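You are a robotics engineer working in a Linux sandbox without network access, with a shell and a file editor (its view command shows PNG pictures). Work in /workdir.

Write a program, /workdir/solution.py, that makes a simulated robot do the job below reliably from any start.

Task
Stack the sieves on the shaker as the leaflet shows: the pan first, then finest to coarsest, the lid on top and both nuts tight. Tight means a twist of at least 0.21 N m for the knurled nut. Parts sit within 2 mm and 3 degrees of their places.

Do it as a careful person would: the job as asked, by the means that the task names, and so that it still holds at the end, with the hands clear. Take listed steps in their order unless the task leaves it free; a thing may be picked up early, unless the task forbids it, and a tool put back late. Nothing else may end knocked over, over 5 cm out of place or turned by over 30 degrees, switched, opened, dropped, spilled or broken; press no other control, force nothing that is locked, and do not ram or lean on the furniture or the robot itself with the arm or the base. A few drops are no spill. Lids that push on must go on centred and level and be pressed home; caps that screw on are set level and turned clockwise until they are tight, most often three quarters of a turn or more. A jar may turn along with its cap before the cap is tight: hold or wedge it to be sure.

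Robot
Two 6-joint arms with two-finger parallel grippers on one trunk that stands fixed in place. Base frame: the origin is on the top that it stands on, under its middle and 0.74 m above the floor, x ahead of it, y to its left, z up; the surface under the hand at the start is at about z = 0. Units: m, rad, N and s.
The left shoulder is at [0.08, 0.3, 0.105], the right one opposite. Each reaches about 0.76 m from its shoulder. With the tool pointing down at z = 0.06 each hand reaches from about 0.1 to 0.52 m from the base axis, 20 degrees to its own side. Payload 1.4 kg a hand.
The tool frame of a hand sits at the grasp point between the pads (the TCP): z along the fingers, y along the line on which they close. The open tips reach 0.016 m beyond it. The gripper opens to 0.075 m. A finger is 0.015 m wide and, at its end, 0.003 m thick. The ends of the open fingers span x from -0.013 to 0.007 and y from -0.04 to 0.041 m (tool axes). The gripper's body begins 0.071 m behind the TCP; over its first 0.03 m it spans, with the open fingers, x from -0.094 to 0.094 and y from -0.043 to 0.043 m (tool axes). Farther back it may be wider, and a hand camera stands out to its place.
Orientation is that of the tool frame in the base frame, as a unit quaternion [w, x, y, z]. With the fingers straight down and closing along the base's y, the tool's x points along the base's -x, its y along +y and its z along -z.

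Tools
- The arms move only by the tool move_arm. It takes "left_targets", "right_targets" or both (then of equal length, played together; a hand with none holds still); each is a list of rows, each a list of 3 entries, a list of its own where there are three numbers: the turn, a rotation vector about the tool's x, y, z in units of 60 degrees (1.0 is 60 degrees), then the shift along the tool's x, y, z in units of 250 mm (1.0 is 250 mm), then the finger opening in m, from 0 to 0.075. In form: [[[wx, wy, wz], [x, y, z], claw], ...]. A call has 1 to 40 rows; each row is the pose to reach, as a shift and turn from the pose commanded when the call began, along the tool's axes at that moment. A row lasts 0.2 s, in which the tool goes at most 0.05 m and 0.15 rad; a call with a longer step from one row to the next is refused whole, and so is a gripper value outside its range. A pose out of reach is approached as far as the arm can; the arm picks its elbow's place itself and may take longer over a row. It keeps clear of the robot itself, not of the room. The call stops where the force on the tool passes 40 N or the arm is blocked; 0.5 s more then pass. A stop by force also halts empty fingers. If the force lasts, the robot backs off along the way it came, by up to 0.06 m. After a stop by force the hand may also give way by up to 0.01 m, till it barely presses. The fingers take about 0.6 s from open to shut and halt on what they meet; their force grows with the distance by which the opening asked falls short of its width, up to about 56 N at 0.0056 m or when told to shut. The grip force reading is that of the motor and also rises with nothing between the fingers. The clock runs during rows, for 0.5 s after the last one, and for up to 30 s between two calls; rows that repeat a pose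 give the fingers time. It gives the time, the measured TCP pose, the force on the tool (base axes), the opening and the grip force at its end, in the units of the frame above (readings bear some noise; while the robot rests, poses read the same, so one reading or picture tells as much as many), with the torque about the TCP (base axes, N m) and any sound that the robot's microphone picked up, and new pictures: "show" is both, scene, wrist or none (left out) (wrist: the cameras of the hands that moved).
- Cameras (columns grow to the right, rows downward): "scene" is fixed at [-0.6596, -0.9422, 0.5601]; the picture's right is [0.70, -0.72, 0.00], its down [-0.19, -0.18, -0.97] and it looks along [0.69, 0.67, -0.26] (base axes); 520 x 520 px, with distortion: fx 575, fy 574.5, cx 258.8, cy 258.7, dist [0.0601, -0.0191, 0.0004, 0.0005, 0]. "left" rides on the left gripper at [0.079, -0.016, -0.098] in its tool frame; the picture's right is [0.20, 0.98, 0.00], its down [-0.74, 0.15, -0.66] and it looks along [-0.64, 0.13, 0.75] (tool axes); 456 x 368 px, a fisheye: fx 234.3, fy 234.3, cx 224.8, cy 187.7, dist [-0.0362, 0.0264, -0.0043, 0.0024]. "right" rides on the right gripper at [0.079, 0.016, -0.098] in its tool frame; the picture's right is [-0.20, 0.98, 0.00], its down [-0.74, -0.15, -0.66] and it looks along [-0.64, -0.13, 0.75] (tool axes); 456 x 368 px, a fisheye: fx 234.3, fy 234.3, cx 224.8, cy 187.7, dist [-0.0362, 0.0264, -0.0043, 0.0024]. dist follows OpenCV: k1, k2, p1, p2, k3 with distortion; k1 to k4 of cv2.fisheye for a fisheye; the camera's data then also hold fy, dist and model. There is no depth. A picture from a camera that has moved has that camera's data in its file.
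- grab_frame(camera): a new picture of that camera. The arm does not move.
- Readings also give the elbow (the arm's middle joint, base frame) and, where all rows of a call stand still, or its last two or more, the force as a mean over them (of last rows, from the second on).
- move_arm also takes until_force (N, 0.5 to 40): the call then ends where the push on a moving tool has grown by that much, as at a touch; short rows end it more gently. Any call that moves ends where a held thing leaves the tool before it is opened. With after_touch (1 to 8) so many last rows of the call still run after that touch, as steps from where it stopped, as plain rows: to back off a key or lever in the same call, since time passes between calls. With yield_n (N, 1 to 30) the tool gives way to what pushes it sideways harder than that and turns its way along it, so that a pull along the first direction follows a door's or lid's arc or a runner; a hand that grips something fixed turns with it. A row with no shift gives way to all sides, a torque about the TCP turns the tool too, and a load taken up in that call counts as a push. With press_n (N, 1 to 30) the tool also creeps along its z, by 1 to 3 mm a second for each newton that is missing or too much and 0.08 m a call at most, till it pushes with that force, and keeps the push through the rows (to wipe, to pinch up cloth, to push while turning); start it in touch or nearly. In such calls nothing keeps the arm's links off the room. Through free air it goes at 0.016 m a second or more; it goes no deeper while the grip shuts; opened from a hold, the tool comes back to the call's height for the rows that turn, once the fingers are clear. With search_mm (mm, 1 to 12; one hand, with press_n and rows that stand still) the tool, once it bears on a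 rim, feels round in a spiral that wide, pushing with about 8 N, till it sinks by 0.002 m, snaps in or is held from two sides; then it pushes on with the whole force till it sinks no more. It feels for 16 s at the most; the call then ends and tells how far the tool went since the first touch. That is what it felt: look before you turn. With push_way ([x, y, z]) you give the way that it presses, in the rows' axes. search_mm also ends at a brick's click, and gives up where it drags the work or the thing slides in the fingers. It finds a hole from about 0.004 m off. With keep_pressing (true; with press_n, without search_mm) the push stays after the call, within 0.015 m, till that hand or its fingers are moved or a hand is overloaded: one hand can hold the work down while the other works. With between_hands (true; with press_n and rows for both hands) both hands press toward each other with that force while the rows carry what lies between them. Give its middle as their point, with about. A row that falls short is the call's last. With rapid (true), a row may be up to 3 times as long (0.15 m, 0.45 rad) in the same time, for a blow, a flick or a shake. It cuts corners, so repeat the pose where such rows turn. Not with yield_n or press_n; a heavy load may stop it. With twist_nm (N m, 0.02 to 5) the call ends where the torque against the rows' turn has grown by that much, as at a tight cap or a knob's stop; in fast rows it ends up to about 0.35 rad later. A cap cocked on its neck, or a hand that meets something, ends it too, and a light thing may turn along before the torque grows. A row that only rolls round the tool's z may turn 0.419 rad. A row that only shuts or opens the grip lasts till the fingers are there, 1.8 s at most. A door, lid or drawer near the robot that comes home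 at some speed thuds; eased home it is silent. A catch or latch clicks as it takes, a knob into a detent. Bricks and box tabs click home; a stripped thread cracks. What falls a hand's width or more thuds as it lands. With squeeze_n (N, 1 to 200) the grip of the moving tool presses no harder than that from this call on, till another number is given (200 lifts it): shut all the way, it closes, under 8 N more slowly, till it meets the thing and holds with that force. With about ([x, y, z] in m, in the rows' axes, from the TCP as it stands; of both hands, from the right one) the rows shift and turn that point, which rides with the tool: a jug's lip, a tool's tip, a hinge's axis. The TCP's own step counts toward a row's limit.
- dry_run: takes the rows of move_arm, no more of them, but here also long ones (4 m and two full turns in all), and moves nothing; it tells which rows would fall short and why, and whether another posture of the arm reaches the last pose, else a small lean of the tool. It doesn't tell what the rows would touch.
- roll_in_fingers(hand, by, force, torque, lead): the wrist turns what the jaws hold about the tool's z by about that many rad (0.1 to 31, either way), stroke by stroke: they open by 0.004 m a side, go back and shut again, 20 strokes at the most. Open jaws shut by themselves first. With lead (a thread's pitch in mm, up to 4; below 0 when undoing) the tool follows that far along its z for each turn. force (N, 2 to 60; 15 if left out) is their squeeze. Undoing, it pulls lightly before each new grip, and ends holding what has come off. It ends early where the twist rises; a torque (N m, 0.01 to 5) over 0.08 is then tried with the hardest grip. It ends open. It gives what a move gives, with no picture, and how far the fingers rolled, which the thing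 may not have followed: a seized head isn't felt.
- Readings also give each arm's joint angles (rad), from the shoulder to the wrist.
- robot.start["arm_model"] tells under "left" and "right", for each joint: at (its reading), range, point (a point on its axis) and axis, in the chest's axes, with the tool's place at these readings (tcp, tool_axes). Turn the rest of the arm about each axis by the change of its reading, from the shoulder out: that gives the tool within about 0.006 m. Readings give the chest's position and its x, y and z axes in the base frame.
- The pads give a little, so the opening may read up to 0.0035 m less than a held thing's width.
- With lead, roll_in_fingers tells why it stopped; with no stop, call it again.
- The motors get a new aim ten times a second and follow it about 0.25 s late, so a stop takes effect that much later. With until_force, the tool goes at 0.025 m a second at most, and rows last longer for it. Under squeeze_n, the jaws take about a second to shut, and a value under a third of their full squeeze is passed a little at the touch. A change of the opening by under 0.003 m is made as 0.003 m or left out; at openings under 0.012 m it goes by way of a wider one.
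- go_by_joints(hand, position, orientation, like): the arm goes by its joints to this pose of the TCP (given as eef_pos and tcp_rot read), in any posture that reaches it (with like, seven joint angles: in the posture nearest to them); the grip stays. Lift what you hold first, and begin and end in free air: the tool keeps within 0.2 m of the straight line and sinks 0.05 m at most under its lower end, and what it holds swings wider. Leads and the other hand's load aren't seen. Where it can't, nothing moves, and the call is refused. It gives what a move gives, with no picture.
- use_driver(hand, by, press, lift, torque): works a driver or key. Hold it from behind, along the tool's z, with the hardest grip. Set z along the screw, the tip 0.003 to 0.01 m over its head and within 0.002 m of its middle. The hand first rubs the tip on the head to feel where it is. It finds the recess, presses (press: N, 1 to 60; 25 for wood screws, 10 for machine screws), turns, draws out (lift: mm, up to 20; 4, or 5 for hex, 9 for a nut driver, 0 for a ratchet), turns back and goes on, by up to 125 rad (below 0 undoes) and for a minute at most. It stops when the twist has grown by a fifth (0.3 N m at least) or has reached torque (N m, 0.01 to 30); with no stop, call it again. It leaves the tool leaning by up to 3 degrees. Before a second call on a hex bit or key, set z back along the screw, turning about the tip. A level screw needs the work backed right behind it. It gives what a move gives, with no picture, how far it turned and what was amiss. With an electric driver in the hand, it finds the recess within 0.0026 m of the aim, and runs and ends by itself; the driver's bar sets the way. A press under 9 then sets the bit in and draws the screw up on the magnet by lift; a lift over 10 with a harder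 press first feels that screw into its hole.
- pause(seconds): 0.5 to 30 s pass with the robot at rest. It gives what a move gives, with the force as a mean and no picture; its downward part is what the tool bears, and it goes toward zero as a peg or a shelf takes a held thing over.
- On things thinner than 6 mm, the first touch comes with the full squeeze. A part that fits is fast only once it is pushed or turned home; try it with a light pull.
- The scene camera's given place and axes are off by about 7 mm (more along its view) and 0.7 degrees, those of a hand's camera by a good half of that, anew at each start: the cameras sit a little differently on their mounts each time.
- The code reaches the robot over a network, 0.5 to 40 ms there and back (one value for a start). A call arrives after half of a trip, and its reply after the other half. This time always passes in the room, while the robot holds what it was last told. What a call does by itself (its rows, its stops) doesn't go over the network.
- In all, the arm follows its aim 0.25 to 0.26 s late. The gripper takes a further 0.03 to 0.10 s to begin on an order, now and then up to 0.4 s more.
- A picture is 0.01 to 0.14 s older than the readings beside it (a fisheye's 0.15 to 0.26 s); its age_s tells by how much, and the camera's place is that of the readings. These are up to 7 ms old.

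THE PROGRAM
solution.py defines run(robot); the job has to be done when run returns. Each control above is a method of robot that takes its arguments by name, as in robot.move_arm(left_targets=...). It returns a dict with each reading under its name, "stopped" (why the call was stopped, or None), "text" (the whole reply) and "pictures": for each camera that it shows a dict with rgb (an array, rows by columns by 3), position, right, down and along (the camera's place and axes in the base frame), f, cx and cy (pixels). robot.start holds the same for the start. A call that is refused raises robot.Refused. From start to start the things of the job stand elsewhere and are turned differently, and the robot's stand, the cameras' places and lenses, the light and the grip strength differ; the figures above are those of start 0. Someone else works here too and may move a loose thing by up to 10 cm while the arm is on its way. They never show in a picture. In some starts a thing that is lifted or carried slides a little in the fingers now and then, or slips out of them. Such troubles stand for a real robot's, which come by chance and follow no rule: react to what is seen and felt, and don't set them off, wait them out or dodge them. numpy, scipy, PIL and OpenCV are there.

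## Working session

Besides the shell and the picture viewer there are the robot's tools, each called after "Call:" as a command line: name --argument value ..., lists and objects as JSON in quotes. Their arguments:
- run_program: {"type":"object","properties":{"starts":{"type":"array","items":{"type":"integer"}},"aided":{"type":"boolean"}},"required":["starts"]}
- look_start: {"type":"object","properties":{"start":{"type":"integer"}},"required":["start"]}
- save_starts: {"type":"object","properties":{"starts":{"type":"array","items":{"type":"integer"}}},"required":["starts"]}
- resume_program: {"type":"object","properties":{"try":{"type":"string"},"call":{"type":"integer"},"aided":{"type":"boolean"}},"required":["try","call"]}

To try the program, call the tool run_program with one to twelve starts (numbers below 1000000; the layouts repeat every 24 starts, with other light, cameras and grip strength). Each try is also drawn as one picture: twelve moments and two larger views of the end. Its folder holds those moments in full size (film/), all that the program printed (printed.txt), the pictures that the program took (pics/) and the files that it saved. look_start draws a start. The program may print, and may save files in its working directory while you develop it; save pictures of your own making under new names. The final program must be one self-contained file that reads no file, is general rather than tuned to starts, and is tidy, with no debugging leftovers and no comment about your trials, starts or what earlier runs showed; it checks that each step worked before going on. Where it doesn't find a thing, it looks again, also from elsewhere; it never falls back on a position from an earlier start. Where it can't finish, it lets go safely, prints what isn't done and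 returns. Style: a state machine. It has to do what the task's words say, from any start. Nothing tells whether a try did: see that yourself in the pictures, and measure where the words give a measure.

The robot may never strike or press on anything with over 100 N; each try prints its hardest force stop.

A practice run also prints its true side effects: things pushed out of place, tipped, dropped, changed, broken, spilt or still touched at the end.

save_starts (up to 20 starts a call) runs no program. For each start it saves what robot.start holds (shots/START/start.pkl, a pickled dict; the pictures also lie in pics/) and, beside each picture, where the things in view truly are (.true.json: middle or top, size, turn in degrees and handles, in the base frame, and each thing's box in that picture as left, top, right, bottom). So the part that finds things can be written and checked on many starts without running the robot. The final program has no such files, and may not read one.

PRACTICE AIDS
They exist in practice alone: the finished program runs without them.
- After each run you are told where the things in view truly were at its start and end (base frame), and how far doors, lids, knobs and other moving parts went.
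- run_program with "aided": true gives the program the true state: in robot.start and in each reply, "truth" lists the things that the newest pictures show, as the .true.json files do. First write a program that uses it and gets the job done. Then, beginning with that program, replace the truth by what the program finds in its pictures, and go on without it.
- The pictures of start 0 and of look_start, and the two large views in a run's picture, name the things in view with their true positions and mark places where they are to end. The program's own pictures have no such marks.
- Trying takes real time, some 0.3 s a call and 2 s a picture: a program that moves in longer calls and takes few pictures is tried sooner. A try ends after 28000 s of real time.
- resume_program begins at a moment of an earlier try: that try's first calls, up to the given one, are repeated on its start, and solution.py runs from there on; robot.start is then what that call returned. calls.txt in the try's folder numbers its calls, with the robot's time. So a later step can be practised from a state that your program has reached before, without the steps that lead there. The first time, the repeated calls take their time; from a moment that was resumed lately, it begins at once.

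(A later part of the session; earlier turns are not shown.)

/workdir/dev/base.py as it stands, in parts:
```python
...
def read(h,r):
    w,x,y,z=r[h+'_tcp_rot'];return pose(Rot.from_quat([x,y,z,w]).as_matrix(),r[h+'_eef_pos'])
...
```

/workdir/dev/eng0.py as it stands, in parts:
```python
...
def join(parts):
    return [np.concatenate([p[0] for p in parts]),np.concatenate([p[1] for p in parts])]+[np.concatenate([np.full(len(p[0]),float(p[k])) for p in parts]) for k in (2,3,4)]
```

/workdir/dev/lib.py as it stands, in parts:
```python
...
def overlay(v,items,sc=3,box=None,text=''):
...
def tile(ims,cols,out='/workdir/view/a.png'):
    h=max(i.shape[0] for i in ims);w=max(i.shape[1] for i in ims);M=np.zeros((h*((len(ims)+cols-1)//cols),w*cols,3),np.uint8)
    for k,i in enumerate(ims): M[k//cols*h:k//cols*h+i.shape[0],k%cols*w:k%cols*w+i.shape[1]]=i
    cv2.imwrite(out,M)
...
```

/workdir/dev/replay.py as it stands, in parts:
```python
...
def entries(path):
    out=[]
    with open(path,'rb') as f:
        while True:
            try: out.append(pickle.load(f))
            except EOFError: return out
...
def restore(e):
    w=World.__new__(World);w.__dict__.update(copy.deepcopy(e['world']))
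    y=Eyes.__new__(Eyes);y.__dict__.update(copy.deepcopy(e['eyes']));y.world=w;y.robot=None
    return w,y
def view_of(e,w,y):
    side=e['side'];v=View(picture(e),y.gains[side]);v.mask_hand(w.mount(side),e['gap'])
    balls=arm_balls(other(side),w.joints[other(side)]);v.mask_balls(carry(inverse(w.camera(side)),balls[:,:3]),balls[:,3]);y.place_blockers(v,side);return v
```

```bash
cd /workdir && cat dev/logger.py dev/x21.py dev/lib.py dev/replay.py dev/t28.py dev/make.sh; ls runs runs/019*
```

```text
# ---- development only
import pickle,copy,time
np.set_printoptions(precision=4,suppress=True,linewidth=200)
TNAME={'sieve pan':'pan','clamp lid':'lid'};TRUTH=[None];TAG=[''];NOW=[0];JOB=[None];COUNT=[0]
def dump(f,e):
    with open(f,'ab') as h: pickle.dump(e,h)
def note(*a):
    with open('notes.txt','a') as f: print(f'{NOW[0]:6.1f}',*a,file=f)
_look=Eyes.look
def look(self,side,gap,wanted=(),picture=None):
    truth=self.robot.start.get('truth')
    if picture is None:
        r=self.robot.grab_frame(camera=side);picture=r['pictures'][side];truth=r.get('truth');NOW[0]=r.get('t') or NOW[0]
    W=copy.deepcopy(self.world.__dict__)
    e=dict(side=side,gap=gap,wanted=list(wanted),truth=truth,t=NOW[0],world=W,eyes={k:copy.deepcopy(v) for k,v in self.__dict__.items() if k not in('robot','world')},tag=TAG[0],
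           pic={k:(cv2.imencode('.png',v)[1].tobytes() if k=='rgb' else v) for k,v in picture.items()})
    before=set(self.lost);fits=_look(self,side,gap,wanted,picture);job=JOB[0]
    e['fits']={n:dict(f.__dict__) for n,f in fits.items()};e['after']={n:self.world.pose(n) for n in self.world.known};e['lost']=set(self.lost);e['tool']=self.world.tool(side)
    dump('log.pkl',e);TRUTH[0]=truth;s=''
    if job and job.plan and job.plan.name in self.world.known:
        n=job.plan.name;P=self.world.pose(n);t=true_thing(n,P[:3,3])
        if TAG[0] in('line_up','lower','let_go'): a,b,c=job.misfit();o=job.world.pose(n)[:2,3]-job.target()[:2,3];s+=f' | off {1000*o[0]:.1f},{1000*o[1]:.1f} aside {1000*a:.1f} up {1000*b:.1f} lean {np.degrees(c):.1f}'
        if t: s+=f" | true {np.array(t['centre'])} yaw {t['yaw']} tilt {t.get('tilt')}"
    note(f'look{COUNT[0]}',side[0],' '.join(f'{n[:3]}:{f.score:.2f}/{f.surprise:.0f}' for n,f in fits.items()),('LOST '+str(self.lost-before-set(UNNAMED))) if self.lost-before-set(UNNAMED) else '',s);COUNT[0]+=1
    return fits
Eyes.look=look
def true_thing(name,near):
    c=[t for t in TRUTH[0] or [] if TNAME.get(t['name'],t['name'])==('knurled nut' if name in NUTS else name)]
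    return min(c,key=lambda t:length(np.array(t['centre'])-near)) if c else None
_take=Arm.take_in
def take_in(self,reply):
    _take(self,reply);NOW[0]=reply.get('t') or NOW[0];TRUTH[0]=reply.get('truth') or TRUTH[0]
    dump('replies.pkl',dict({k:v for k,v in reply.items() if k!='pictures'},side=self.side,tag=TAG[0],command=self.command,tool=self.tool))
    if reply.get('stopped'): note('STOPPED',reply['stopped'])
Arm.take_in=take_in
def traced(name):
    f=getattr(Job,name)
    def g(self):
        JOB[0]=self;TAG[0]=name;p=self.plan
        note('>',name,*((p.name,p.side,f'tilt {stance_of(p.grasp)[4]:.2f} h {p.heading:.2f}->{p.place_heading:.2f} ease {p.ease:.2f}',p.rod,p.spot) if name in('approach','reach_nut') else ()))
        try: return f(self)
        except Exception as e: note('EXC',repr(e));raise
    g.__name__=name;setattr(Job,name,g)
for _n in 'wake draw_back survey find choose approach take lift put_aside carry set_down line_up lower let_go next_nut reach_nut turn_nut leave_nut inspect recover give_up finish'.split():
    if hasattr(Job,_n): traced(_n)
def turn_nut(self):
    plan,arm=self.plan,self.arm;TAG[0]='turn';over=0
    axis=self.world.pose(plan.name);total=0;sq=10
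    for k in range(40):
        axis[2,3]=max(THREAD_START-total/(2*np.pi)*.00125,.227)
        tools=holding(axis,np.linspace(plan.heading,plan.place_heading,15),plan.grasp)
        arm.grip(0,sq);h0=stance_of(arm.tool)[3];g=arm.gap;e0=step_between(tools[0],arm.tool)[:3]*1000
        st=arm.follow(tools);h1=stance_of(arm.tool)[3];total+=h0-h1;r=arm.reply;t=true_thing(plan.name,axis[:3,3]);e1=step_between(tools[-1],arm.tool)[:3]*1000
        note(k,sq,f'gap {g} {arm.gap} gf',r[arm.side+'_grasp_force'],f'turned {np.degrees(h0-h1):.1f} lag {np.degrees(h1-plan.place_heading):.1f}',e0.round(1),e1.round(1),r[arm.side+'_ft_torque'],r[arm.side+'_wrist_force'],st,t and (t['centre'][2],t['yaw']),r.get('sound'))
        arm.grip(.045)
        if t and t['centre'][2]<.2352:
            over+=1;sq=[10,10,10,10,10,15,20,25,30,40][min(over,9)]
            if over>8: break
        arm.follow(tools[::-1])
        if k%6==0: self.world.loosen(plan.name,[0,0,.002,0,0,0]);self.look()
    arm.move(rise(.04)@arm.tool);self.world.loosen(plan.name,[0,0,.002,0,0,0]);self.look();self.tight.add(plan.name)
    return self.next_nut
Job.turn_nut=turn_nut
import glob,pickle,json,time,sys,os
exec(compile(''.join(open(f).read() for f in sorted(glob.glob('/workdir/dev/src/*.py'))),'src','exec'))
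np.set_printoptions(precision=4,suppress=True,linewidth=200)
def loadpic(path):
    p=json.load(open(path[:-4]+'.json'));p['rgb']=cv2.imread(path)[...,::-1].copy();return p
def overlay(v,items,sc=3,box=None,text=''):
    im=cv2.resize(np.clip(v.rgb,0,255).astype(np.uint8)[...,::-1],None,fx=sc,fy=sc,interpolation=cv2.INTER_CUBIC)
    for name,pose,edges in items:
        e=v.visible(name,pose,edges)
        if len(e)<2: continue
        px,n,st=v.project(e,pose);o,t=v.offsets(e,px,n,.8)
        for p,k in zip(px,t): cv2.circle(im,tuple(np.round(((p+.5)*sc-.5)*16).astype(int)),12,(0,255,0) if k>.45 else (0,0,255),-1,cv2.LINE_AA,4)
    if box: im=im[box[1]*sc:box[3]*sc,box[0]*sc:box[2]*sc].copy()
    cv2.putText(im,text,(5,15),0,.5,(255,0,255),1);return im
def tile(ims,cols,out='/workdir/view/a.png'):
    h=max(i.shape[0] for i in ims);w=max(i.shape[1] for i in ims);M=np.zeros((h*((len(ims)+cols-1)//cols),w*cols,3),np.uint8)
    for k,i in enumerate(ims): M[k//cols*h:k//cols*h+i.shape[0],k%cols*w:k%cols*w+i.shape[1]]=i
    cv2.imwrite(out,M)
def getp(k): return globals()[k] if isinstance(k,str) else (CIRCLES.get(k[0]) or globals()[k[0]])[k[1]]
def setp(k,v):
    if isinstance(k,str): globals()[k]=v
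    else: (CIRCLES.get(k[0]) or globals()[k[0]])[k[1]]=v
def tune(obs,free,reaches=(2.5,1.8,1.3,1,.8,.8),sd=.003,nominal=None):
    """obs: list of [view, [(name, T_world, edgefn or None)], camera pose inverse (world in cam), prior sd(6)] ; free: constants"""
    p0=np.array([getp(k) for k in free]);T0=nominal or [o[2].copy() for o in obs];n=len(free)
    for reach in reaches:
        H=np.eye(n)/sd**2;g=-(np.array([getp(k) for k in free])-p0)/sd**2;back=[];sc=[]
        for o,t0 in zip(obs,T0):
            v,items,T,ps=o;Hh=np.zeros((n+6,n+6));gg=np.zeros(n+6);tw=ts=1e-9
            for name,P,fn in items:
                pose=T@P;eye=inverse(pose)[:3,3];f=(lambda:thing_edges(name,eye)) if fn is None else fn
                e=f();m=v.shows(carry(pose,e[:,0]),name);e0=e[m]
                if len(e0)<5: continue
                px,nr,st=v.project(e0,pose);off,tr=v.offsets(e0,px,nr,reach);J=[]
                for k in free:
                    x=getp(k);setp(k,x+1e-7);e1=f();setp(k,x)
                    J.append(((v.pixels(carry(pose,e1[m][:,0]))-px)*nr).sum(1)/1e-7 if len(e1)==len(e) else 0*off)
                M=v.motion(e0,pose,nr);M[:,3:]+=np.cross(pose[:3,3]-T[:3,3],M[:,:3]);J=np.c_[np.array(J).T.reshape(len(off),n),M];W=J.T*tr*np.minimum(st/3,1)/(1.2*reach)**2
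                Hh+=W@J;gg+=W@off;tw+=tr@st;ts+=st.sum()
            S=np.linalg.inv(ps) if np.ndim(ps)==2 else np.diag(1/np.square(ps));Hh[n:,n:]+=S;gg[n:]-=S@step_between(t0,T);A=np.linalg.inv(Hh[n:,n:]);B=Hh[:n,n:]
            H+=Hh[:n,:n]-B@A@B.T;g+=gg[:n]-B@A@gg[n:];back.append((A,B,gg[n:]));sc.append(tw/ts)
        d=np.linalg.solve(H,g) if n else g
        for k,x in zip(free,d): setp(k,getp(k)+x)
        for o,(A,B,gg) in zip(obs,back): o[2]=nudge(o[2],A@(gg-B.T@d))
    e=np.sqrt(np.diag(np.linalg.inv(H))) if n else []
    print(' '.join(f"{k if isinstance(k,str) else k[0]+str(k[1])}={getp(k)*1000:.2f}({s*1000:.2f})" for k,s in zip(free,e)),'score %.2f..%.2f..%.2f'%(min(sc),np.median(sc),max(sc)))
    return sc
def world0(side,q):
    w=World({s:np.array(q) for s in SIDES})
    w.mean[w.slot['left','zero']]=np.radians([0,-.48,.75,-3,-.68,2.45]);w.mean[w.slot['right','zero']]=np.radians([.6,-.3,.5,-2,.4,1.2])
    w.mean[w.slot['left','base']]=[-.011,.0038,0];w.mean[w.slot['right','base']]=[-.005,0,0]
    w.mean[w.slot['left','mount']]=np.array([-2.6,0,-.2,-5,2.5,1.8])/1000;w.mean[w.slot['right','mount']]=np.array([1.7,-2.9,3.1,1,2.5,-6.4])/1000
    return w
TNAME={'sieve pan':'pan','clamp lid':'lid'}
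def truth_poses(truth):
    out={};nuts=list(NUTS)
    for t in truth:
        n=TNAME.get(t['name'],t['name'])
        if n=='knurled nut': n=nuts.pop(0)
        if n not in PARTS: continue
        h=NUT_H if n in NUTS else KNOB_TOP if n=='lid' else RING_H
        z=t['centre'][2]-h/2
        out[n]=upright([*t['centre'][:2],0 if abs(z)<.0015 else z,0,0,np.radians(t['yaw']) if n=='lid' else 0])
    return out
def pcov(pose,lat=.003,rot=.02): return np.diag([lat**2]*3+[rot**2]*3)
def circ(*names): return [(n,i) for n in names for i in (0,1)]
exec(open('/workdir/dev/lib.py').read())
import copy
def entries(path):
    out=[]
    with open(path,'rb') as f:
        while True:
            try: out.append(pickle.load(f))
            except EOFError: return out
def picture(e):
    p=dict(e['pic']);p['rgb']=cv2.imdecode(np.frombuffer(p['rgb'],np.uint8),1);return p
def restore(e):
    w=World.__new__(World);w.__dict__.update(copy.deepcopy(e['world']))
    y=Eyes.__new__(Eyes);y.__dict__.update(copy.deepcopy(e['eyes']));y.world=w;y.robot=None
    return w,y
def view_of(e,w,y):
    side=e['side'];v=View(picture(e),y.gains[side]);v.mask_hand(w.mount(side),e['gap'])
    balls=arm_balls(other(side),w.joints[other(side)]);v.mask_balls(carry(inverse(w.camera(side)),balls[:,:3]),balls[:,3]);y.place_blockers(v,side);return v
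exec(open('/workdir/dev/replay.py').read())
d=sys.argv[1];E=entries(d+'/log.pkl');ims=[]
for k,e in enumerate(E):
    w,y=restore(e);v=view_of(e,w,y)
    ims.append(overlay(v,[(n,f['pose'],None) for n,f in e['fits'].items()],1,text=f"{k} {e['side']} "+' '.join(n[:3] for n in e['fits'])))
tile(ims,4)
#!/bin/sh
# make.sh [extra files]: concatenate the modules into solution.py
cd /workdir; cat dev/src/*.py "$@" > solution.py; python -m py_compile solution.py && wc -l solution.py
runs:
002_start1
004_start0
005_start0
006_start0
007_start0
008_start0
009_start0
010_start0
011_start0
012_start0
013_start0
013_start5
013_start9
014_start0
015_start0
016_start0
017_start0
018_start0
018_start1
018_start12
018_start15
018_start16
018_start17
018_start2
018_start3
018_start4
018_start5
018_start6
018_start8
019_start0
019_start1
019_start15
019_start16

runs/019_start0:
calls.txt
film
film.png
log.pkl
notes.txt
pics
printed.txt
replies.pkl
solution.py

runs/019_start1:
calls.txt
film
film.png
log.pkl
notes.txt
pics
printed.txt
replies.pkl
solution.py

runs/019_start15:
calls.txt
film
film.png
log.pkl
notes.txt
pics
printed.txt
replies.pkl
solution.py

runs/019_start16:
calls.txt
film
film.png
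log.pkl
notes.txt
pics
printed.txt
replies.pkl
solution.py
```

```bash
cd /workdir && grep -n "nut" runs/019_start0/notes.txt | head -20; awk '/approach (first|second) nut/{f=1} f' runs/019_start0/notes.txt | head -90 | cut -c1-220
```

```text
13:  45.7 look7 r pan:0.82/5 sha:0.84/2 gre:0.78/2 lid:0.74/3 sec:0.64/0 LOST {'first nut'}  | true [ 0.405 -0.407  0.017] yaw 177.0 tilt 0
109: 403.5 look58 l bla:0.84/2 blu:0.90/2 gre:0.86/1 red:0.79/4 yel:0.92/0 sha:0.86/2 lid:0.60/0 LOST {'second nut'}  | true [0.432 0.231 0.017] yaw -131.0 tilt 0
172: 678.3 > approach first nut right tilt 0.70 h 0.09->0.61 ease 0.74 -1 None
189: 737.7 > approach second nut left tilt 0.70 h -0.35->-0.61 ease 0.73 1 None
238: 888.9 EXC Setback('the second nut does not go into its seat')
249: 913.0 EXC Setback('the second nut does not go into its seat')
261: 937.6 EXC Setback('the second nut does not go into its seat')
272: 956.6 EXC Setback('the second nut does not go into its seat')
283: 975.6 EXC Setback('the second nut does not go into its seat')
295:1004.5 EXC Setback('the second nut does not go into its seat')
307:1033.4 EXC Setback('the second nut does not go into its seat')
318:1056.9 EXC Setback('the second nut does not go into its seat')
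329:1077.2 EXC Setback('the second nut does not go into its seat')
341:1101.7 EXC Setback('the second nut does not go into its seat')
353:1126.4 EXC Setback('the second nut does not go into its seat')
364:1150.9 EXC Setback('the second nut does not go into its seat')
376:1180.5 EXC Setback('the second nut does not go into its seat')
388:1209.4 EXC Setback('the second nut does not go into its seat')
400:1233.4 EXC Setback('the second nut does not go into its seat')
412:1261.8 EXC Setback('the second nut does not go into its seat')
 678.3 > approach first nut right tilt 0.70 h 0.09->0.61 ease 0.74 -1 None
 683.6 look88 l    | true [0.25  0.032 0.008] yaw -48.0 tilt 0
 688.2 look89 r fir:0.61/1 yel:0.92/1 gre:0.87/0 sec:0.77/1 sha:0.92/1 blu:0.90/0 red:0.91/1   | true [0.25  0.032 0.008] yaw -48.0 tilt 0
 688.2 > take
 695.3 look90 r fir:0.82/1 blu:0.89/1 sec:0.53/0 gre:0.89/0 sha:0.77/1   | true [0.25  0.032 0.008] yaw -48.0 tilt 0
 701.7 > lift
 704.0 look91 r fir:0.55/3 sec:0.76/0 sha:0.93/1 gre:0.89/1 blu:0.88/0 yel:0.95/0   | true [0.25  0.037 0.077] yaw -45.0 tilt 0
 704.0 > carry
 707.6 look92 r fir:0.67/0 lid:0.78/5 red:0.88/0 yel:0.84/0 bla:0.82/1 gre:0.56/0 sha:0.67/1   | true [ 0.334 -0.055  0.283] yaw -13.0 tilt 1
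 711.6 > line_up
 711.6 look93 r fir:0.66/0 lid:0.80/1 red:0.89/0 bla:0.93/2 yel:0.69/0   | off 2.0,1.6 aside 2.5 up 39.2 lean 0.8 | true [ 0.368 -0.058  0.282] yaw -13.0 tilt 1
 722.9 look94 r fir:0.69/0 lid:0.81/1 red:0.89/0 yel:0.84/0 bla:0.93/2   | off 0.2,0.2 aside 0.3 up 22.0 lean 0.5 | true [ 0.367 -0.06   0.264] yaw -13.0 tilt 1
 722.9 > lower
 729.5 look95 r fir:0.56/0 lid:0.75/0 red:0.89/0 yel:0.87/1 gre:0.72/0 bla:0.91/2 sha:0.76/1   | off 1.9,0.4 aside 1.9 up -0.5 lean 0.4 | true [ 0.368 -0.06   0.242] yaw -13.0 tilt 0
 729.5 > let_go
 737.7 look96 r lid:0.80/1 fir:0.84/1 red:0.89/0 bla:0.95/1   | off 0.8,-0.1 aside 0.8 up -0.2 lean 0.1 | true [ 0.368 -0.06   0.242] yaw -13.0 tilt 0
 737.7 > choose
 737.7 > approach second nut left tilt 0.70 h -0.35->-0.61 ease 0.73 1 None
 742.6 look97 r    | true [ 0.3   -0.147  0.008] yaw -75.0 tilt 0
 748.1 look98 l gre:0.84/1 yel:0.90/0 sec:0.90/0 blu:0.89/1 red:0.94/0 sha:0.92/2 bla:0.84/0   | true [ 0.3   -0.147  0.008] yaw -75.0 tilt 0
 748.1 > take
 755.5 look99 l blu:0.86/1 sec:0.81/0 gre:0.86/1 sha:0.56/1 yel:0.94/0   | true [ 0.3   -0.147  0.008] yaw -75.0 tilt 0
 762.1 > lift
 764.5 look100 l sec:0.59/0 gre:0.83/1 yel:0.90/0 blu:0.88/1 red:0.93/0 sha:0.91/1   | true [ 0.3   -0.146  0.074] yaw -75.0 tilt 1
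 764.5 > carry
 770.9 look101 l sec:0.75/0 lid:0.75/2 red:0.85/2 yel:0.85/1 fir:0.51/0 gre:0.69/0 bla:0.95/1 sha:0.78/0   | true [0.334 0.08  0.284] yaw -90.0 tilt 2
 774.9 > line_up
 774.9 look102 l sec:0.77/0 lid:0.78/0 red:0.89/1 fir:0.54/0 yel:0.81/1 bla:0.93/2 gre:0.55/0   | off -1.5,1.4 aside 2.1 up 35.7 lean 0.3 | true [0.363 0.083 0.279] yaw -89.0 tilt 1
 786.2 look103 l sec:0.72/0 lid:0.79/1 red:0.88/0 fir:0.54/0 yel:0.83/0 gre:0.65/0 bla:0.95/1 sha:0.73/1   | off 1.1,0.2 aside 1.1 up 20.9 lean 0.4 | true [0.365 0.082 0.264] yaw -89.0 tilt 0
 791.4 look104 l sec:0.72/0 lid:0.77/10 red:0.88/1 yel:0.83/1 fir:0.54/0 gre:0.64/0 bla:0.95/1 sha:0.72/1   | off 1.5,1.4 aside 2.0 up 20.5 lean 0.2 | true [0.366 0.083 0.264] yaw -89.0 tilt 1
 800.9 look105 l sec:0.70/0 lid:0.79/3 red:0.88/0 fir:0.51/0 yel:0.84/0 gre:0.63/0 bla:0.96/1 sha:0.77/0   | off -0.2,-1.5 aside 1.5 up 19.8 lean 0.4 | true [0.364 0.08  0.263] yaw -89.0 tilt 1
 800.9 > lower
 807.6 look106 l sec:0.74/0 lid:0.78/1 yel:0.84/0 red:0.88/0 gre:0.61/0 bla:0.95/1 sha:0.76/0   | off 1.0,-2.2 aside 2.4 up 14.1 lean 3.5 | true [0.365 0.08  0.257] yaw -89.0 tilt 3
 807.6 > lift
 810.1 look107 l sec:0.76/0 lid:0.79/0 red:0.88/0 fir:0.53/0 yel:0.74/0 bla:0.95/1   | true [0.364 0.08  0.278] yaw -89.0 tilt 3
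 810.1 > carry
 812.3 > line_up
 812.3 look108 l sec:0.75/0 lid:0.76/1 red:0.90/0 fir:0.52/0 yel:0.81/0 bla:0.95/0 gre:0.56/0   | off -0.6,-0.6 aside 0.9 up 36.8 lean 0.2 | true [0.363 0.081 0.28 ] yaw -89.0 tilt 1
 823.5 look109 l sec:0.72/0 lid:0.77/0 red:0.89/1 yel:0.83/0 fir:0.52/0 gre:0.65/0 bla:0.96/0 sha:0.72/0   | off 0.1,1.3 aside 1.3 up 20.0 lean 0.5 | true [0.365 0.083 0.263] yaw -89.0 tilt 1
 828.6 look110 l sec:0.71/0 lid:0.78/0 red:0.88/1 fir:0.54/0 yel:0.84/0 gre:0.63/0 bla:0.96/0 sha:0.73/1   | off 0.6,0.3 aside 0.6 up 21.8 lean 0.3 | true [0.364 0.082 0.265] yaw -89.0 tilt 0
 828.6 > lower
 835.3 look111 l sec:0.67/0 lid:0.78/1 yel:0.86/0 red:0.88/0 gre:0.71/0 bla:0.95/1 sha:0.74/0   | off 3.0,-1.5 aside 3.4 up 4.4 lean 1.6 | true [0.367 0.08  0.247] yaw -89.0 tilt 1
 835.3 > lift
 837.6 look112 l sec:0.76/0 lid:0.77/0 red:0.88/0 fir:0.50/0 yel:0.74/0 bla:0.96/0   | true [0.367 0.08  0.279] yaw -89.0 tilt 1
 837.6 > carry
 839.8 > line_up
 839.8 look113 l sec:0.77/0 lid:0.76/1 red:0.90/0 fir:0.54/0 yel:0.78/0 bla:0.95/0 gre:0.52/0   | off 0.9,0.3 aside 0.9 up 35.8 lean 0.4 | true [0.365 0.082 0.279] yaw -89.0 tilt 0
 846.3 look114 l sec:0.71/0 lid:0.79/0 red:0.88/0 yel:0.84/0 fir:0.55/0 gre:0.65/0 bla:0.96/0 sha:0.76/0   | off 0.5,-0.4 aside 0.6 up 20.5 lean 0.2 | true [0.365 0.081 0.264] yaw -89.0 tilt 1
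 846.3 > lower
 853.0 look115 l sec:0.71/0 lid:0.78/0 yel:0.84/0 red:0.88/0 gre:0.64/0 bla:0.96/0 sha:0.78/0   | off 1.3,-1.8 aside 2.2 up 14.2 lean 3.2 | true [0.365 0.08  0.257] yaw -89.0 tilt 3
 853.0 > lift
 855.3 look116 l sec:0.73/0 lid:0.78/0 fir:0.52/0 red:0.88/0 yel:0.72/0 bla:0.95/0   | true [0.365 0.08  0.278] yaw -89.0 tilt 3
 855.3 > carry
 857.6 > line_up
 857.6 look117 l sec:0.77/0 lid:0.77/2 red:0.90/0 fir:0.52/0 yel:0.78/0 bla:0.95/0 gre:0.60/0   | off 0.3,-0.8 aside 0.8 up 37.2 lean 0.7 | true [0.364 0.081 0.28 ] yaw -89.0 tilt 0
 864.2 look118 l sec:0.71/0 lid:0.78/1 red:0.88/1 yel:0.84/0 fir:0.51/0 gre:0.68/0 bla:0.96/0 sha:0.73/0   | off 0.2,0.3 aside 0.3 up 20.1 lean 0.4 | true [0.364 0.082 0.263] yaw -89.0 tilt 1
 864.2 > lower
 870.9 look119 l sec:0.73/0 lid:0.78/0 yel:0.84/0 red:0.89/0 gre:0.61/0 bla:0.94/0 sha:0.75/0   | off 2.1,-2.0 aside 2.9 up 13.9 lean 3.5 | true [0.366 0.08  0.257] yaw -89.0 tilt 3
 870.9 > lift
 873.2 look120 l sec:0.78/0 lid:0.79/0 fir:0.54/0 red:0.88/0 yel:0.72/0 bla:0.96/0   | true [0.366 0.08  0.279] yaw -89.0 tilt 3
 873.2 > carry
 875.5 > line_up
 875.5 look121 l sec:0.78/0 lid:0.77/1 red:0.90/0 fir:0.53/0 yel:0.80/0 bla:0.95/0 gre:0.62/0   | off -0.5,0.0 aside 0.5 up 36.2 lean 0.6 | true [0.364 0.082 0.279] yaw -89.0 tilt 0
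 882.1 look122 l sec:0.72/0 lid:0.78/0 red:0.88/0 yel:0.84/0 fir:0.56/0 gre:0.69/0 bla:0.96/0 sha:0.75/0   | off 0.1,-0.4 aside 0.4 up 21.5 lean 0.2 | true [0.364 0.081 0.265] yaw -89.0 tilt 0
 882.1 > lower
 888.9 look123 l sec:0.73/0 lid:0.79/1 yel:0.84/0 red:0.88/0 gre:0.64/0 bla:0.96/0 sha:0.76/0   | off 1.5,-1.3 aside 1.9 up 14.0 lean 3.5 | true [0.366 0.081 0.257] yaw -89.0 tilt 3
 888.9 EXC Setback('the second nut does not go into its seat')
 888.9 > recover
 890.3 look124 l sec:0.73/0 lid:0.77/4 yel:0.82/1 red:0.87/2 gre:0.59/0 bla:0.90/1 sha:0.74/0   | true [0.366 0.081 0.257] yaw -89.0 tilt 3
 890.3 > lift
 892.5 look125 l sec:0.76/0 lid:0.77/1 fir:0.53/0 red:0.88/0 yel:0.73/0 bla:0.96/0   | true [0.365 0.081 0.279] yaw -89.0 tilt 3
 892.5 > carry
 894.8 > line_up
 894.8 look126 l sec:0.77/0 lid:0.76/2 red:0.89/0 fir:0.51/0 yel:0.81/0 bla:0.96/0 gre:0.59/0   | off 0.9,-0.0 aside 0.8 up 36.4 lean 0.6 | true [0.364 0.082 0.28 ] yaw -89.0 tilt 0
 905.9 look127 l sec:0.74/0 lid:0.78/1 red:0.89/0 fir:0.53/0 yel:0.84/0 gre:0.66/0 bla:0.95/0 sha:0.74/0   | off 0.6,-0.5 aside 0.8 up 22.4 lean 0.3 | true [0.364 0.081 0.266] yaw -89.0 tilt 0
 905.9 > lower
 913.0 look128 l sec:0.73/0 lid:0.78/1 yel:0.85/0 red:0.89/0 gre:0.69/0 bla:0.96/0 sha:0.77/0   | off 0.2,-1.4 aside 1.4 up 13.9 lean 3.3 | true [0.364 0.081 0.257] yaw -89.0 tilt 2
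 913.0 EXC Setback('the second nut does not go into its seat')
 913.0 > recover
 914.3 look129 l sec:0.71/0 lid:0.78/1 yel:0.84/0 red:0.88/0 gre:0.65/0 bla:0.95/0 sha:0.76/1   | true [0.364 0.081 0.257] yaw -89.0 tilt 2
 914.3 > lift
 916.6 look130 l sec:0.76/0 lid:0.77/0 red:0.90/0 fir:0.53/0 yel:0.77/0 bla:0.96/0   | true [0.364 0.081 0.278] yaw -89.0 tilt 2
 916.6 > carry
 918.8 > line_up
 918.8 look131 l sec:0.73/0 lid:0.76/1 red:0.90/0 fir:0.51/0 yel:0.82/0 bla:0.96/0 gre:0.58/0 sha:0.69/0   | off 0.8,-0.7 aside 1.0 up 36.0 lean 0.4 | true [0.364 0.081 0.279] yaw -88.0 tilt 0
 925.4 look132 l sec:0.73/0 lid:0.79/1 red:0.88/0 yel:0.85/0 fir:0.55/0 gre:0.73/1 bla:0.96/0 sha:0.74/0 blu:0.64/0   | off -0.4,-1.0 aside 1.1 up 19.0 lean 0.2 | true [0.363 0.081 0.262] yaw -89.0 tilt 1
 930.5 look133 l sec:0.75/0 lid:0.79/1 red:0.89/0 yel:0.83/0 fir:0.52/0 gre:0.68/0 bla:0.95/0 sha:0.72/0   | off 0.4,-0.2 aside 0.4 up 22.6 lean 0.1 | true [0.364 0.082 0.266] yaw -88.0 tilt 1
 930.5 > lower
 937.6 look134 l sec:0.73/0 lid:0.78/0 yel:0.85/0 fir:0.53/0 red:0.88/0 gre:0.68/0 bla:0.96/0 sha:0.78/0   | off 0.7,-1.1 aside 1.3 up 13.8 lean 3.1 | true [0.364 0.081 0.257] yaw -88.0 tilt 2
 937.6 EXC Setback('the second nut does not go into its seat')
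```

```bash
cd /workdir && awk '/approach (first|second) nut/{f=1} f' runs/019_start15/notes.txt | head -70 | cut -c1-220
```

```text
 759.4 > approach first nut left tilt 0.70 h 0.26->0.35 ease 0.74 1 None
 768.1 look115 l fir:0.69/1 sec:0.75/1 yel:0.90/1 gre:0.88/1 sha:0.88/0 blu:0.91/0 red:0.83/1   | true [0.21  0.203 0.008] yaw -179.0 tilt 0
 768.1 > take
 775.1 look116 l fir:0.62/0 sec:0.54/1 blu:0.91/0 sha:0.80/1 gre:0.86/0   | true [0.21  0.203 0.008] yaw -179.0 tilt 0
 781.8 > lift
 784.1 look117 l fir:0.72/0 sec:0.76/0 gre:0.88/1 yel:0.92/0 sha:0.89/1 blu:0.89/0   | true [0.211 0.201 0.078] yaw -180.0 tilt 1
 784.1 > carry
 788.6 look118 l fir:0.61/0 lid:0.77/2 sha:0.81/1 red:0.72/0   | true [0.336 0.379 0.281] yaw -174.0 tilt 1
 792.5 > line_up
 792.5 look119 l fir:0.59/0 lid:0.68/3   | off -0.6,1.8 aside 1.8 up 37.2 lean 1.2 | true [0.364 0.38  0.279] yaw -174.0 tilt 0
 803.8 look120 l fir:0.63/0 lid:0.69/1 sha:0.86/1   | off 0.7,-0.8 aside 1.1 up 21.0 lean 0.4 | true [0.365 0.377 0.264] yaw -175.0 tilt 1
 808.8 look121 l fir:0.60/0 lid:0.72/0 sha:0.88/0   | off 0.5,0.6 aside 0.7 up 19.7 lean 0.3 | true [0.364 0.378 0.263] yaw -174.0 tilt 1
 808.8 > lower
 815.2 look122 l fir:0.62/0 lid:0.78/1 sha:0.90/0   | off 3.9,2.1 aside 4.5 up 6.8 lean 2.2 | true [0.367 0.38  0.25 ] yaw -174.0 tilt 1
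 815.2 > lift
 817.4 look123 l fir:0.66/0 lid:0.68/0   | true [0.367 0.38  0.278] yaw -174.0 tilt 1
 817.4 > carry
 819.5 > line_up
 819.5 look124 l fir:0.57/0 lid:0.67/0 sha:0.87/0   | off -1.0,0.7 aside 1.3 up 35.4 lean 0.8 | true [0.364 0.379 0.279] yaw -174.0 tilt 1
 825.9 look125 l fir:0.62/0 lid:0.70/0 sha:0.88/1   | off -0.0,-0.2 aside 0.3 up 21.0 lean 0.2 | true [0.364 0.378 0.264] yaw -174.0 tilt 1
 825.9 > lower
 832.5 look126 l fir:0.60/0 lid:0.77/0 sha:0.87/0   | off 4.0,2.0 aside 4.5 up 0.8 lean 1.6 | true [0.368 0.38  0.244] yaw -174.0 tilt 0
 832.5 > let_go
 840.6 look127 l lid:0.63/1 fir:0.81/5   | off 0.5,0.2 aside 0.6 up -0.5 lean 0.5 | true [0.368 0.38  0.242] yaw -172.0 tilt 0
 840.6 > choose
 840.6 > approach second nut left tilt 0.10 h 0.96->1.05 ease 0.73 0 [0.22 0.36]
 849.0 look128 l sec:0.81/0 blu:0.93/1 gre:0.91/0 yel:0.95/0 red:0.95/1 bla:0.83/2 sha:0.88/0   | true [0.175 0.312 0.008] yaw 168.0 tilt 0
 849.0 > take
 855.8 look129 l sec:0.69/1 blu:0.92/0 gre:0.93/1 yel:0.94/0   | true [0.175 0.312 0.008] yaw 168.0 tilt 0
 862.4 > lift
 864.8 look130 l blu:0.92/0 gre:0.91/0 yel:0.95/0 red:0.95/1 bla:0.85/1 sha:0.89/1   | true [0.177 0.312 0.078] yaw 168.0 tilt 1
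 864.8 look131 l blu:0.92/0 gre:0.90/0 yel:0.94/0 red:0.95/0 bla:0.86/1 sha:0.89/0   | true [0.177 0.312 0.078] yaw 168.0 tilt 1
 864.8 EXC Setback('the second nut is not in the fingers as it should be')
 864.8 > recover
 866.5 look132 l blu:0.91/1 gre:0.89/1 yel:0.92/1 red:0.93/1 bla:0.93/0 sha:0.88/1   | true [0.177 0.312 0.078] yaw 168.0 tilt 1
 866.5 look133 l blu:0.91/0 gre:0.88/1 yel:0.93/1 red:0.94/0 bla:0.92/0 sha:0.88/1   | true [0.177 0.312 0.078] yaw 168.0 tilt 1
 870.2 look134 l gre:0.86/1 blu:0.88/0 yel:0.92/0 red:0.94/0 bla:0.91/1 lid:0.70/0 sha:0.80/1 sec:0.71/0   | true [0.177 0.312 0.008] yaw 168.0 tilt 0
 870.2 > choose
 870.2 > approach second nut left tilt 0.10 h 0.96->1.05 ease 0.73 0 [0.22 0.36]
 877.0 look135 l sec:0.79/0 blu:0.93/1 gre:0.92/0 yel:0.94/0 red:0.95/0 bla:0.89/0 sha:0.88/0   | true [0.177 0.312 0.008] yaw 168.0 tilt 0
 877.0 > take
 883.8 look136 l sec:0.70/0 blu:0.94/0 yel:0.94/0 gre:0.93/0 sha:0.96/0   | true [0.177 0.312 0.008] yaw 168.0 tilt 0
 890.2 > lift
 892.5 look137 l blu:0.92/0 gre:0.91/0 yel:0.95/0 red:0.95/0 sha:0.89/1 bla:0.91/1   | true [0.176 0.312 0.076] yaw 168.0 tilt 0
 892.5 look138 l blu:0.91/0 gre:0.91/0 yel:0.94/0 red:0.95/0 sha:0.90/0 bla:0.90/0   | true [0.176 0.312 0.076] yaw 168.0 tilt 0
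 892.5 EXC Setback('the second nut is not in the fingers as it should be')
 892.5 > recover
 894.1 look139 l blu:0.91/0 gre:0.90/0 yel:0.94/0 red:0.95/0 sha:0.89/0 bla:0.91/0   | true [0.176 0.312 0.076] yaw 168.0 tilt 0
 894.1 look140 l blu:0.92/0 gre:0.91/0 yel:0.94/0 red:0.95/0 sha:0.89/0 bla:0.92/0   | true [0.176 0.312 0.076] yaw 168.0 tilt 0
 897.9 look141 l blu:0.88/0 gre:0.87/0 yel:0.92/0 red:0.94/0 bla:0.92/1 lid:0.69/0 sha:0.81/1   | true [0.176 0.312 0.008] yaw 168.0 tilt 0
 897.9 > choose
 897.9 > find
 900.9 look142 l blu:0.86/1 sha:0.92/2   | true [0.176 0.312 0.008] yaw 168.0 tilt 0
 906.5 look143 l sha:0.81/3 blu:0.87/0 gre:0.78/0 yel:0.73/0   | true [0.176 0.312 0.008] yaw 168.0 tilt 0
 911.8 look144 l blu:0.90/1 gre:0.85/0 sha:0.90/2 yel:0.85/1 red:0.86/1 sec:0.87/0   | true [0.176 0.312 0.008] yaw 168.0 tilt 0
 911.8 > choose
 911.8 > approach second nut left tilt 0.10 h 0.96->1.05 ease 0.73 0 [0.22 0.36]
 917.4 look145 l sec:0.78/0 blu:0.92/0 gre:0.91/0 yel:0.95/0 red:0.95/0 bla:0.91/0 sha:0.89/1   | true [0.176 0.312 0.008] yaw 168.0 tilt 0
 917.4 > take
 924.2 look146 l blu:0.92/0 gre:0.92/0 yel:0.94/0 sec:0.89/0   | true [0.133 0.346 0.008] yaw 167.0 tilt 0
 929.1 EXC Setback('the fingers missed the second nut')
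 929.1 > recover
 932.6 look147 l sec:0.86/0 blu:0.91/0 gre:0.91/0 sha:0.94/1 yel:0.94/0 red:0.92/0   | true [0.133 0.346 0.008] yaw 167.0 tilt 0
 932.6 > choose
 932.6 > approach second nut left tilt -0.20 h 1.48->-2.36 ease 0.39 0 [0.26 0.16]
 939.7 look148 l sec:0.76/2 sha:0.95/4   | true [0.133 0.346 0.008] yaw 167.0 tilt 0
 939.7 > take
 940.7 EXC Refused('it found no way there; nothing moved')
 940.7 > recover
 940.7 EXC Refused('it found no way there; nothing moved')
```

```bash
cd /workdir && export OMP_NUM_THREADS=1 OPENBLAS_NUM_THREADS=1 && sed -n 14,45p runs/019_start16/notes.txt | cut -c1-200 && cat > dev/show.py <<'EOF'
# show.py run looks... [box=x0,y0,x1,y1] [sc=2] [cols=2] [raw]
exec(open('/workdir/dev/replay.py').read())
d=sys.argv[1];opt=dict(a.split('=') for a in sys.argv[2:] if '=' in a);ks=[int(a) for a in sys.argv[2:] if a.isdigit()]
E=entries('/workdir/runs/'+d+'/log.pkl');ims=[];box=tuple(map(int,opt['box'].split(','))) if 'box' in opt else None;sc=int(opt.get('sc',2))
for k in ks:
    e=E[k];w,y=restore(e);v=view_of(e,w,y)
    if 'raw' in sys.argv: ims.append(overlay(v,[],sc,box,text=f"{k} {e['tag']}"))
    if 'rawonly' in sys.argv: ims.append(overlay(v,[],sc,box,text=f"{k} {e['tag']}"));continue
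    ims.append(overlay(v,[(n,f['pose'],None) for n,f in e['fits'].items()],sc,box,text=f"{k} {e['side']} "+' '.join(n[:3] for n in e['fits'])))
tile(ims,int(opt.get('cols',2)))
EOF
python dev/show.py 019_start16 10 12 raw sc=2
```

```text
  41.3 > lift
  43.6 look7 r pan:0.68/0 lid:0.86/0   | true [ 0.229 -0.357  0.086] yaw -22.0 tilt 1
  43.6 > carry
  49.7 look8 r pan:0.68/1 blu:0.79/1 red:0.81/2 sha:0.87/3   | true [ 0.291 -0.1    0.084] yaw 117.0 tilt 3
  55.2 > line_up
  55.2 look9 r pan:0.69/0 blu:0.82/2 red:0.82/1 sha:0.86/1 yel:0.83/1   | off -4.3,-1.5 aside 4.5 up 22.7 lean 1.3 | true [ 0.362 -0.092  0.088] yaw 119.0 tilt 1
  66.2 look10 r pan:0.72/0 blu:0.82/1 red:0.83/0 sha:0.84/1 yel:0.83/0   | off 1.5,-2.8 aside 3.2 up 13.3 lean 0.3 | true [ 0.366 -0.093  0.079] yaw 118.0 tilt 1
  75.5 look11 r pan:0.69/0 blu:0.81/0 red:0.84/0 sha:0.85/1 yel:0.82/0   | off 0.6,-0.5 aside 0.8 up 15.8 lean 0.1 | true [ 0.364 -0.092  0.081] yaw 118.0 tilt 1
  75.5 > lower
  81.9 look12 r pan:0.72/0 blu:0.82/0 red:0.83/0 sha:0.80/0 yel:0.85/0   | off 5.6,1.5 aside 5.8 up -1.0 lean 1.3 | true [ 0.367 -0.09   0.065] yaw 118.0 tilt 1
  81.9 > lift
  84.0 look13 r pan:0.72/0 blu:0.82/1 red:0.84/0 sha:0.83/1 yel:0.83/0   | true [ 0.367 -0.091  0.09 ] yaw 118.0 tilt 1
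  84.0 > carry
  85.8 > line_up
  85.8 look14 r pan:0.74/0 blu:0.82/1 red:0.83/0 sha:0.83/1 yel:0.85/0   | off 0.3,0.3 aside 0.4 up 26.0 lean 0.4 | true [ 0.361 -0.091  0.093] yaw 118.0 tilt 2
  96.8 look15 r pan:0.73/0 blu:0.83/0 red:0.81/0 sha:0.84/1 yel:0.84/0   | off -0.2,-0.8 aside 0.8 up 15.9 lean 0.2 | true [ 0.36  -0.093  0.083] yaw 118.0 tilt 2
  96.8 > lower
 103.3 look16 r pan:0.72/0 blu:0.82/0 red:0.85/0 sha:0.81/0 yel:0.83/0   | off 4.7,2.7 aside 5.4 up 6.6 lean 1.9 | true [ 0.364 -0.09   0.073] yaw 118.0 tilt 2
 103.3 > lift
 105.5 look17 r pan:0.72/0 blu:0.82/0 red:0.82/0 sha:0.81/1 yel:0.82/0 fir:0.53/1   | true [ 0.364 -0.09   0.093] yaw 118.0 tilt 1
 105.5 > carry
 107.8 > line_up
 107.8 look18 r pan:0.73/0 blu:0.82/0 red:0.83/0 sha:0.84/0 yel:0.83/0   | off 0.4,-0.7 aside 0.8 up 27.6 lean 0.2 | true [ 0.36  -0.093  0.095] yaw 118.0 tilt 1
 114.2 look19 r pan:0.71/0 blu:0.83/0 red:0.83/0 sha:0.84/1 yel:0.85/0   | off -0.2,0.8 aside 0.8 up 15.7 lean 0.2 | true [ 0.359 -0.092  0.083] yaw 119.0 tilt 1
 114.2 > lower
 120.6 look20 r pan:0.71/0 blu:0.82/1 red:0.83/0 sha:0.80/1 yel:0.83/0   | off 4.6,2.1 aside 5.0 up 6.9 lean 2.1 | true [ 0.363 -0.09   0.074] yaw 118.0 tilt 2
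 120.6 > lift
 122.7 look21 r pan:0.71/0 blu:0.82/1 red:0.83/0 sha:0.83/1 yel:0.84/0   | true [ 0.362 -0.091  0.093] yaw 118.0 tilt 2
 122.7 > carry
 124.7 > line_up
 124.7 look22 r pan:0.73/0 blu:0.83/1 red:0.83/0 sha:0.84/1 yel:0.84/0   | off -1.3,-0.7 aside 1.4 up 30.5 lean 0.4 | true [ 0.358 -0.093  0.097] yaw 118.0 tilt 1
 131.2 look23 r pan:0.71/0 blu:0.83/0 red:0.84/0 sha:0.84/1 yel:0.84/0   | off -0.0,0.1 aside 0.2 up 14.6 lean 0.2 | true [ 0.359 -0.092  0.081] yaw 118.0 tilt 1
```

View /workdir/view/a.png

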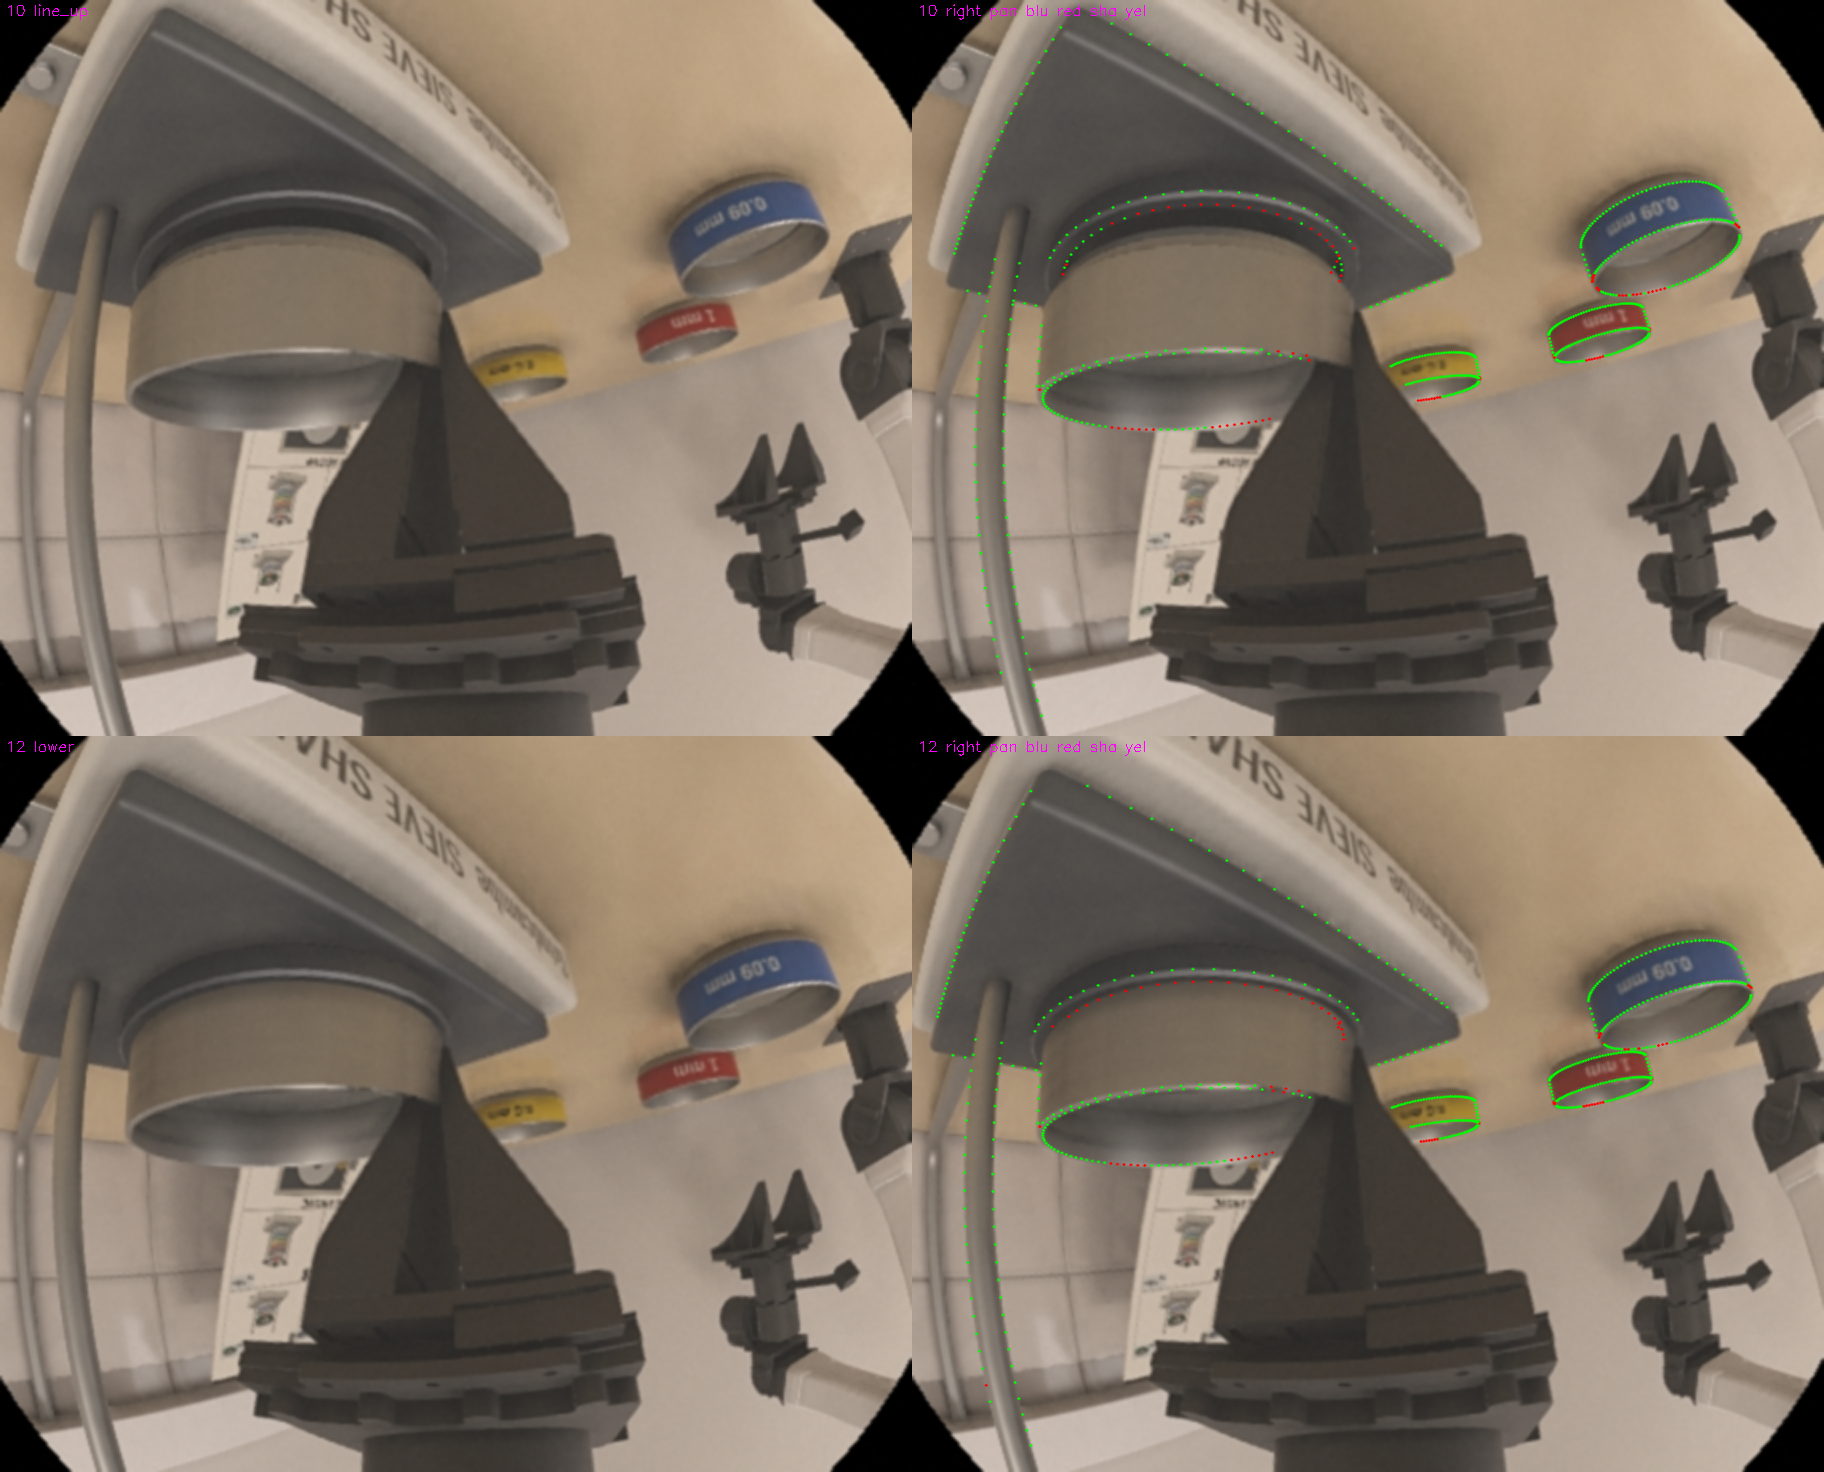

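```bash
cd /workdir && export OMP_NUM_THREADS=1 OPENBLAS_NUM_THREADS=1 && python dev/show.py 019_start0 94 103 106 raw sc=5 box=150,110,310,230 cols=2 && cp view/a.png view/b.png && python dev/show.py 019_start15 121 126 130 raw sc=5 box=150,110,310,230 cols=2
```

```text
(no output)
```

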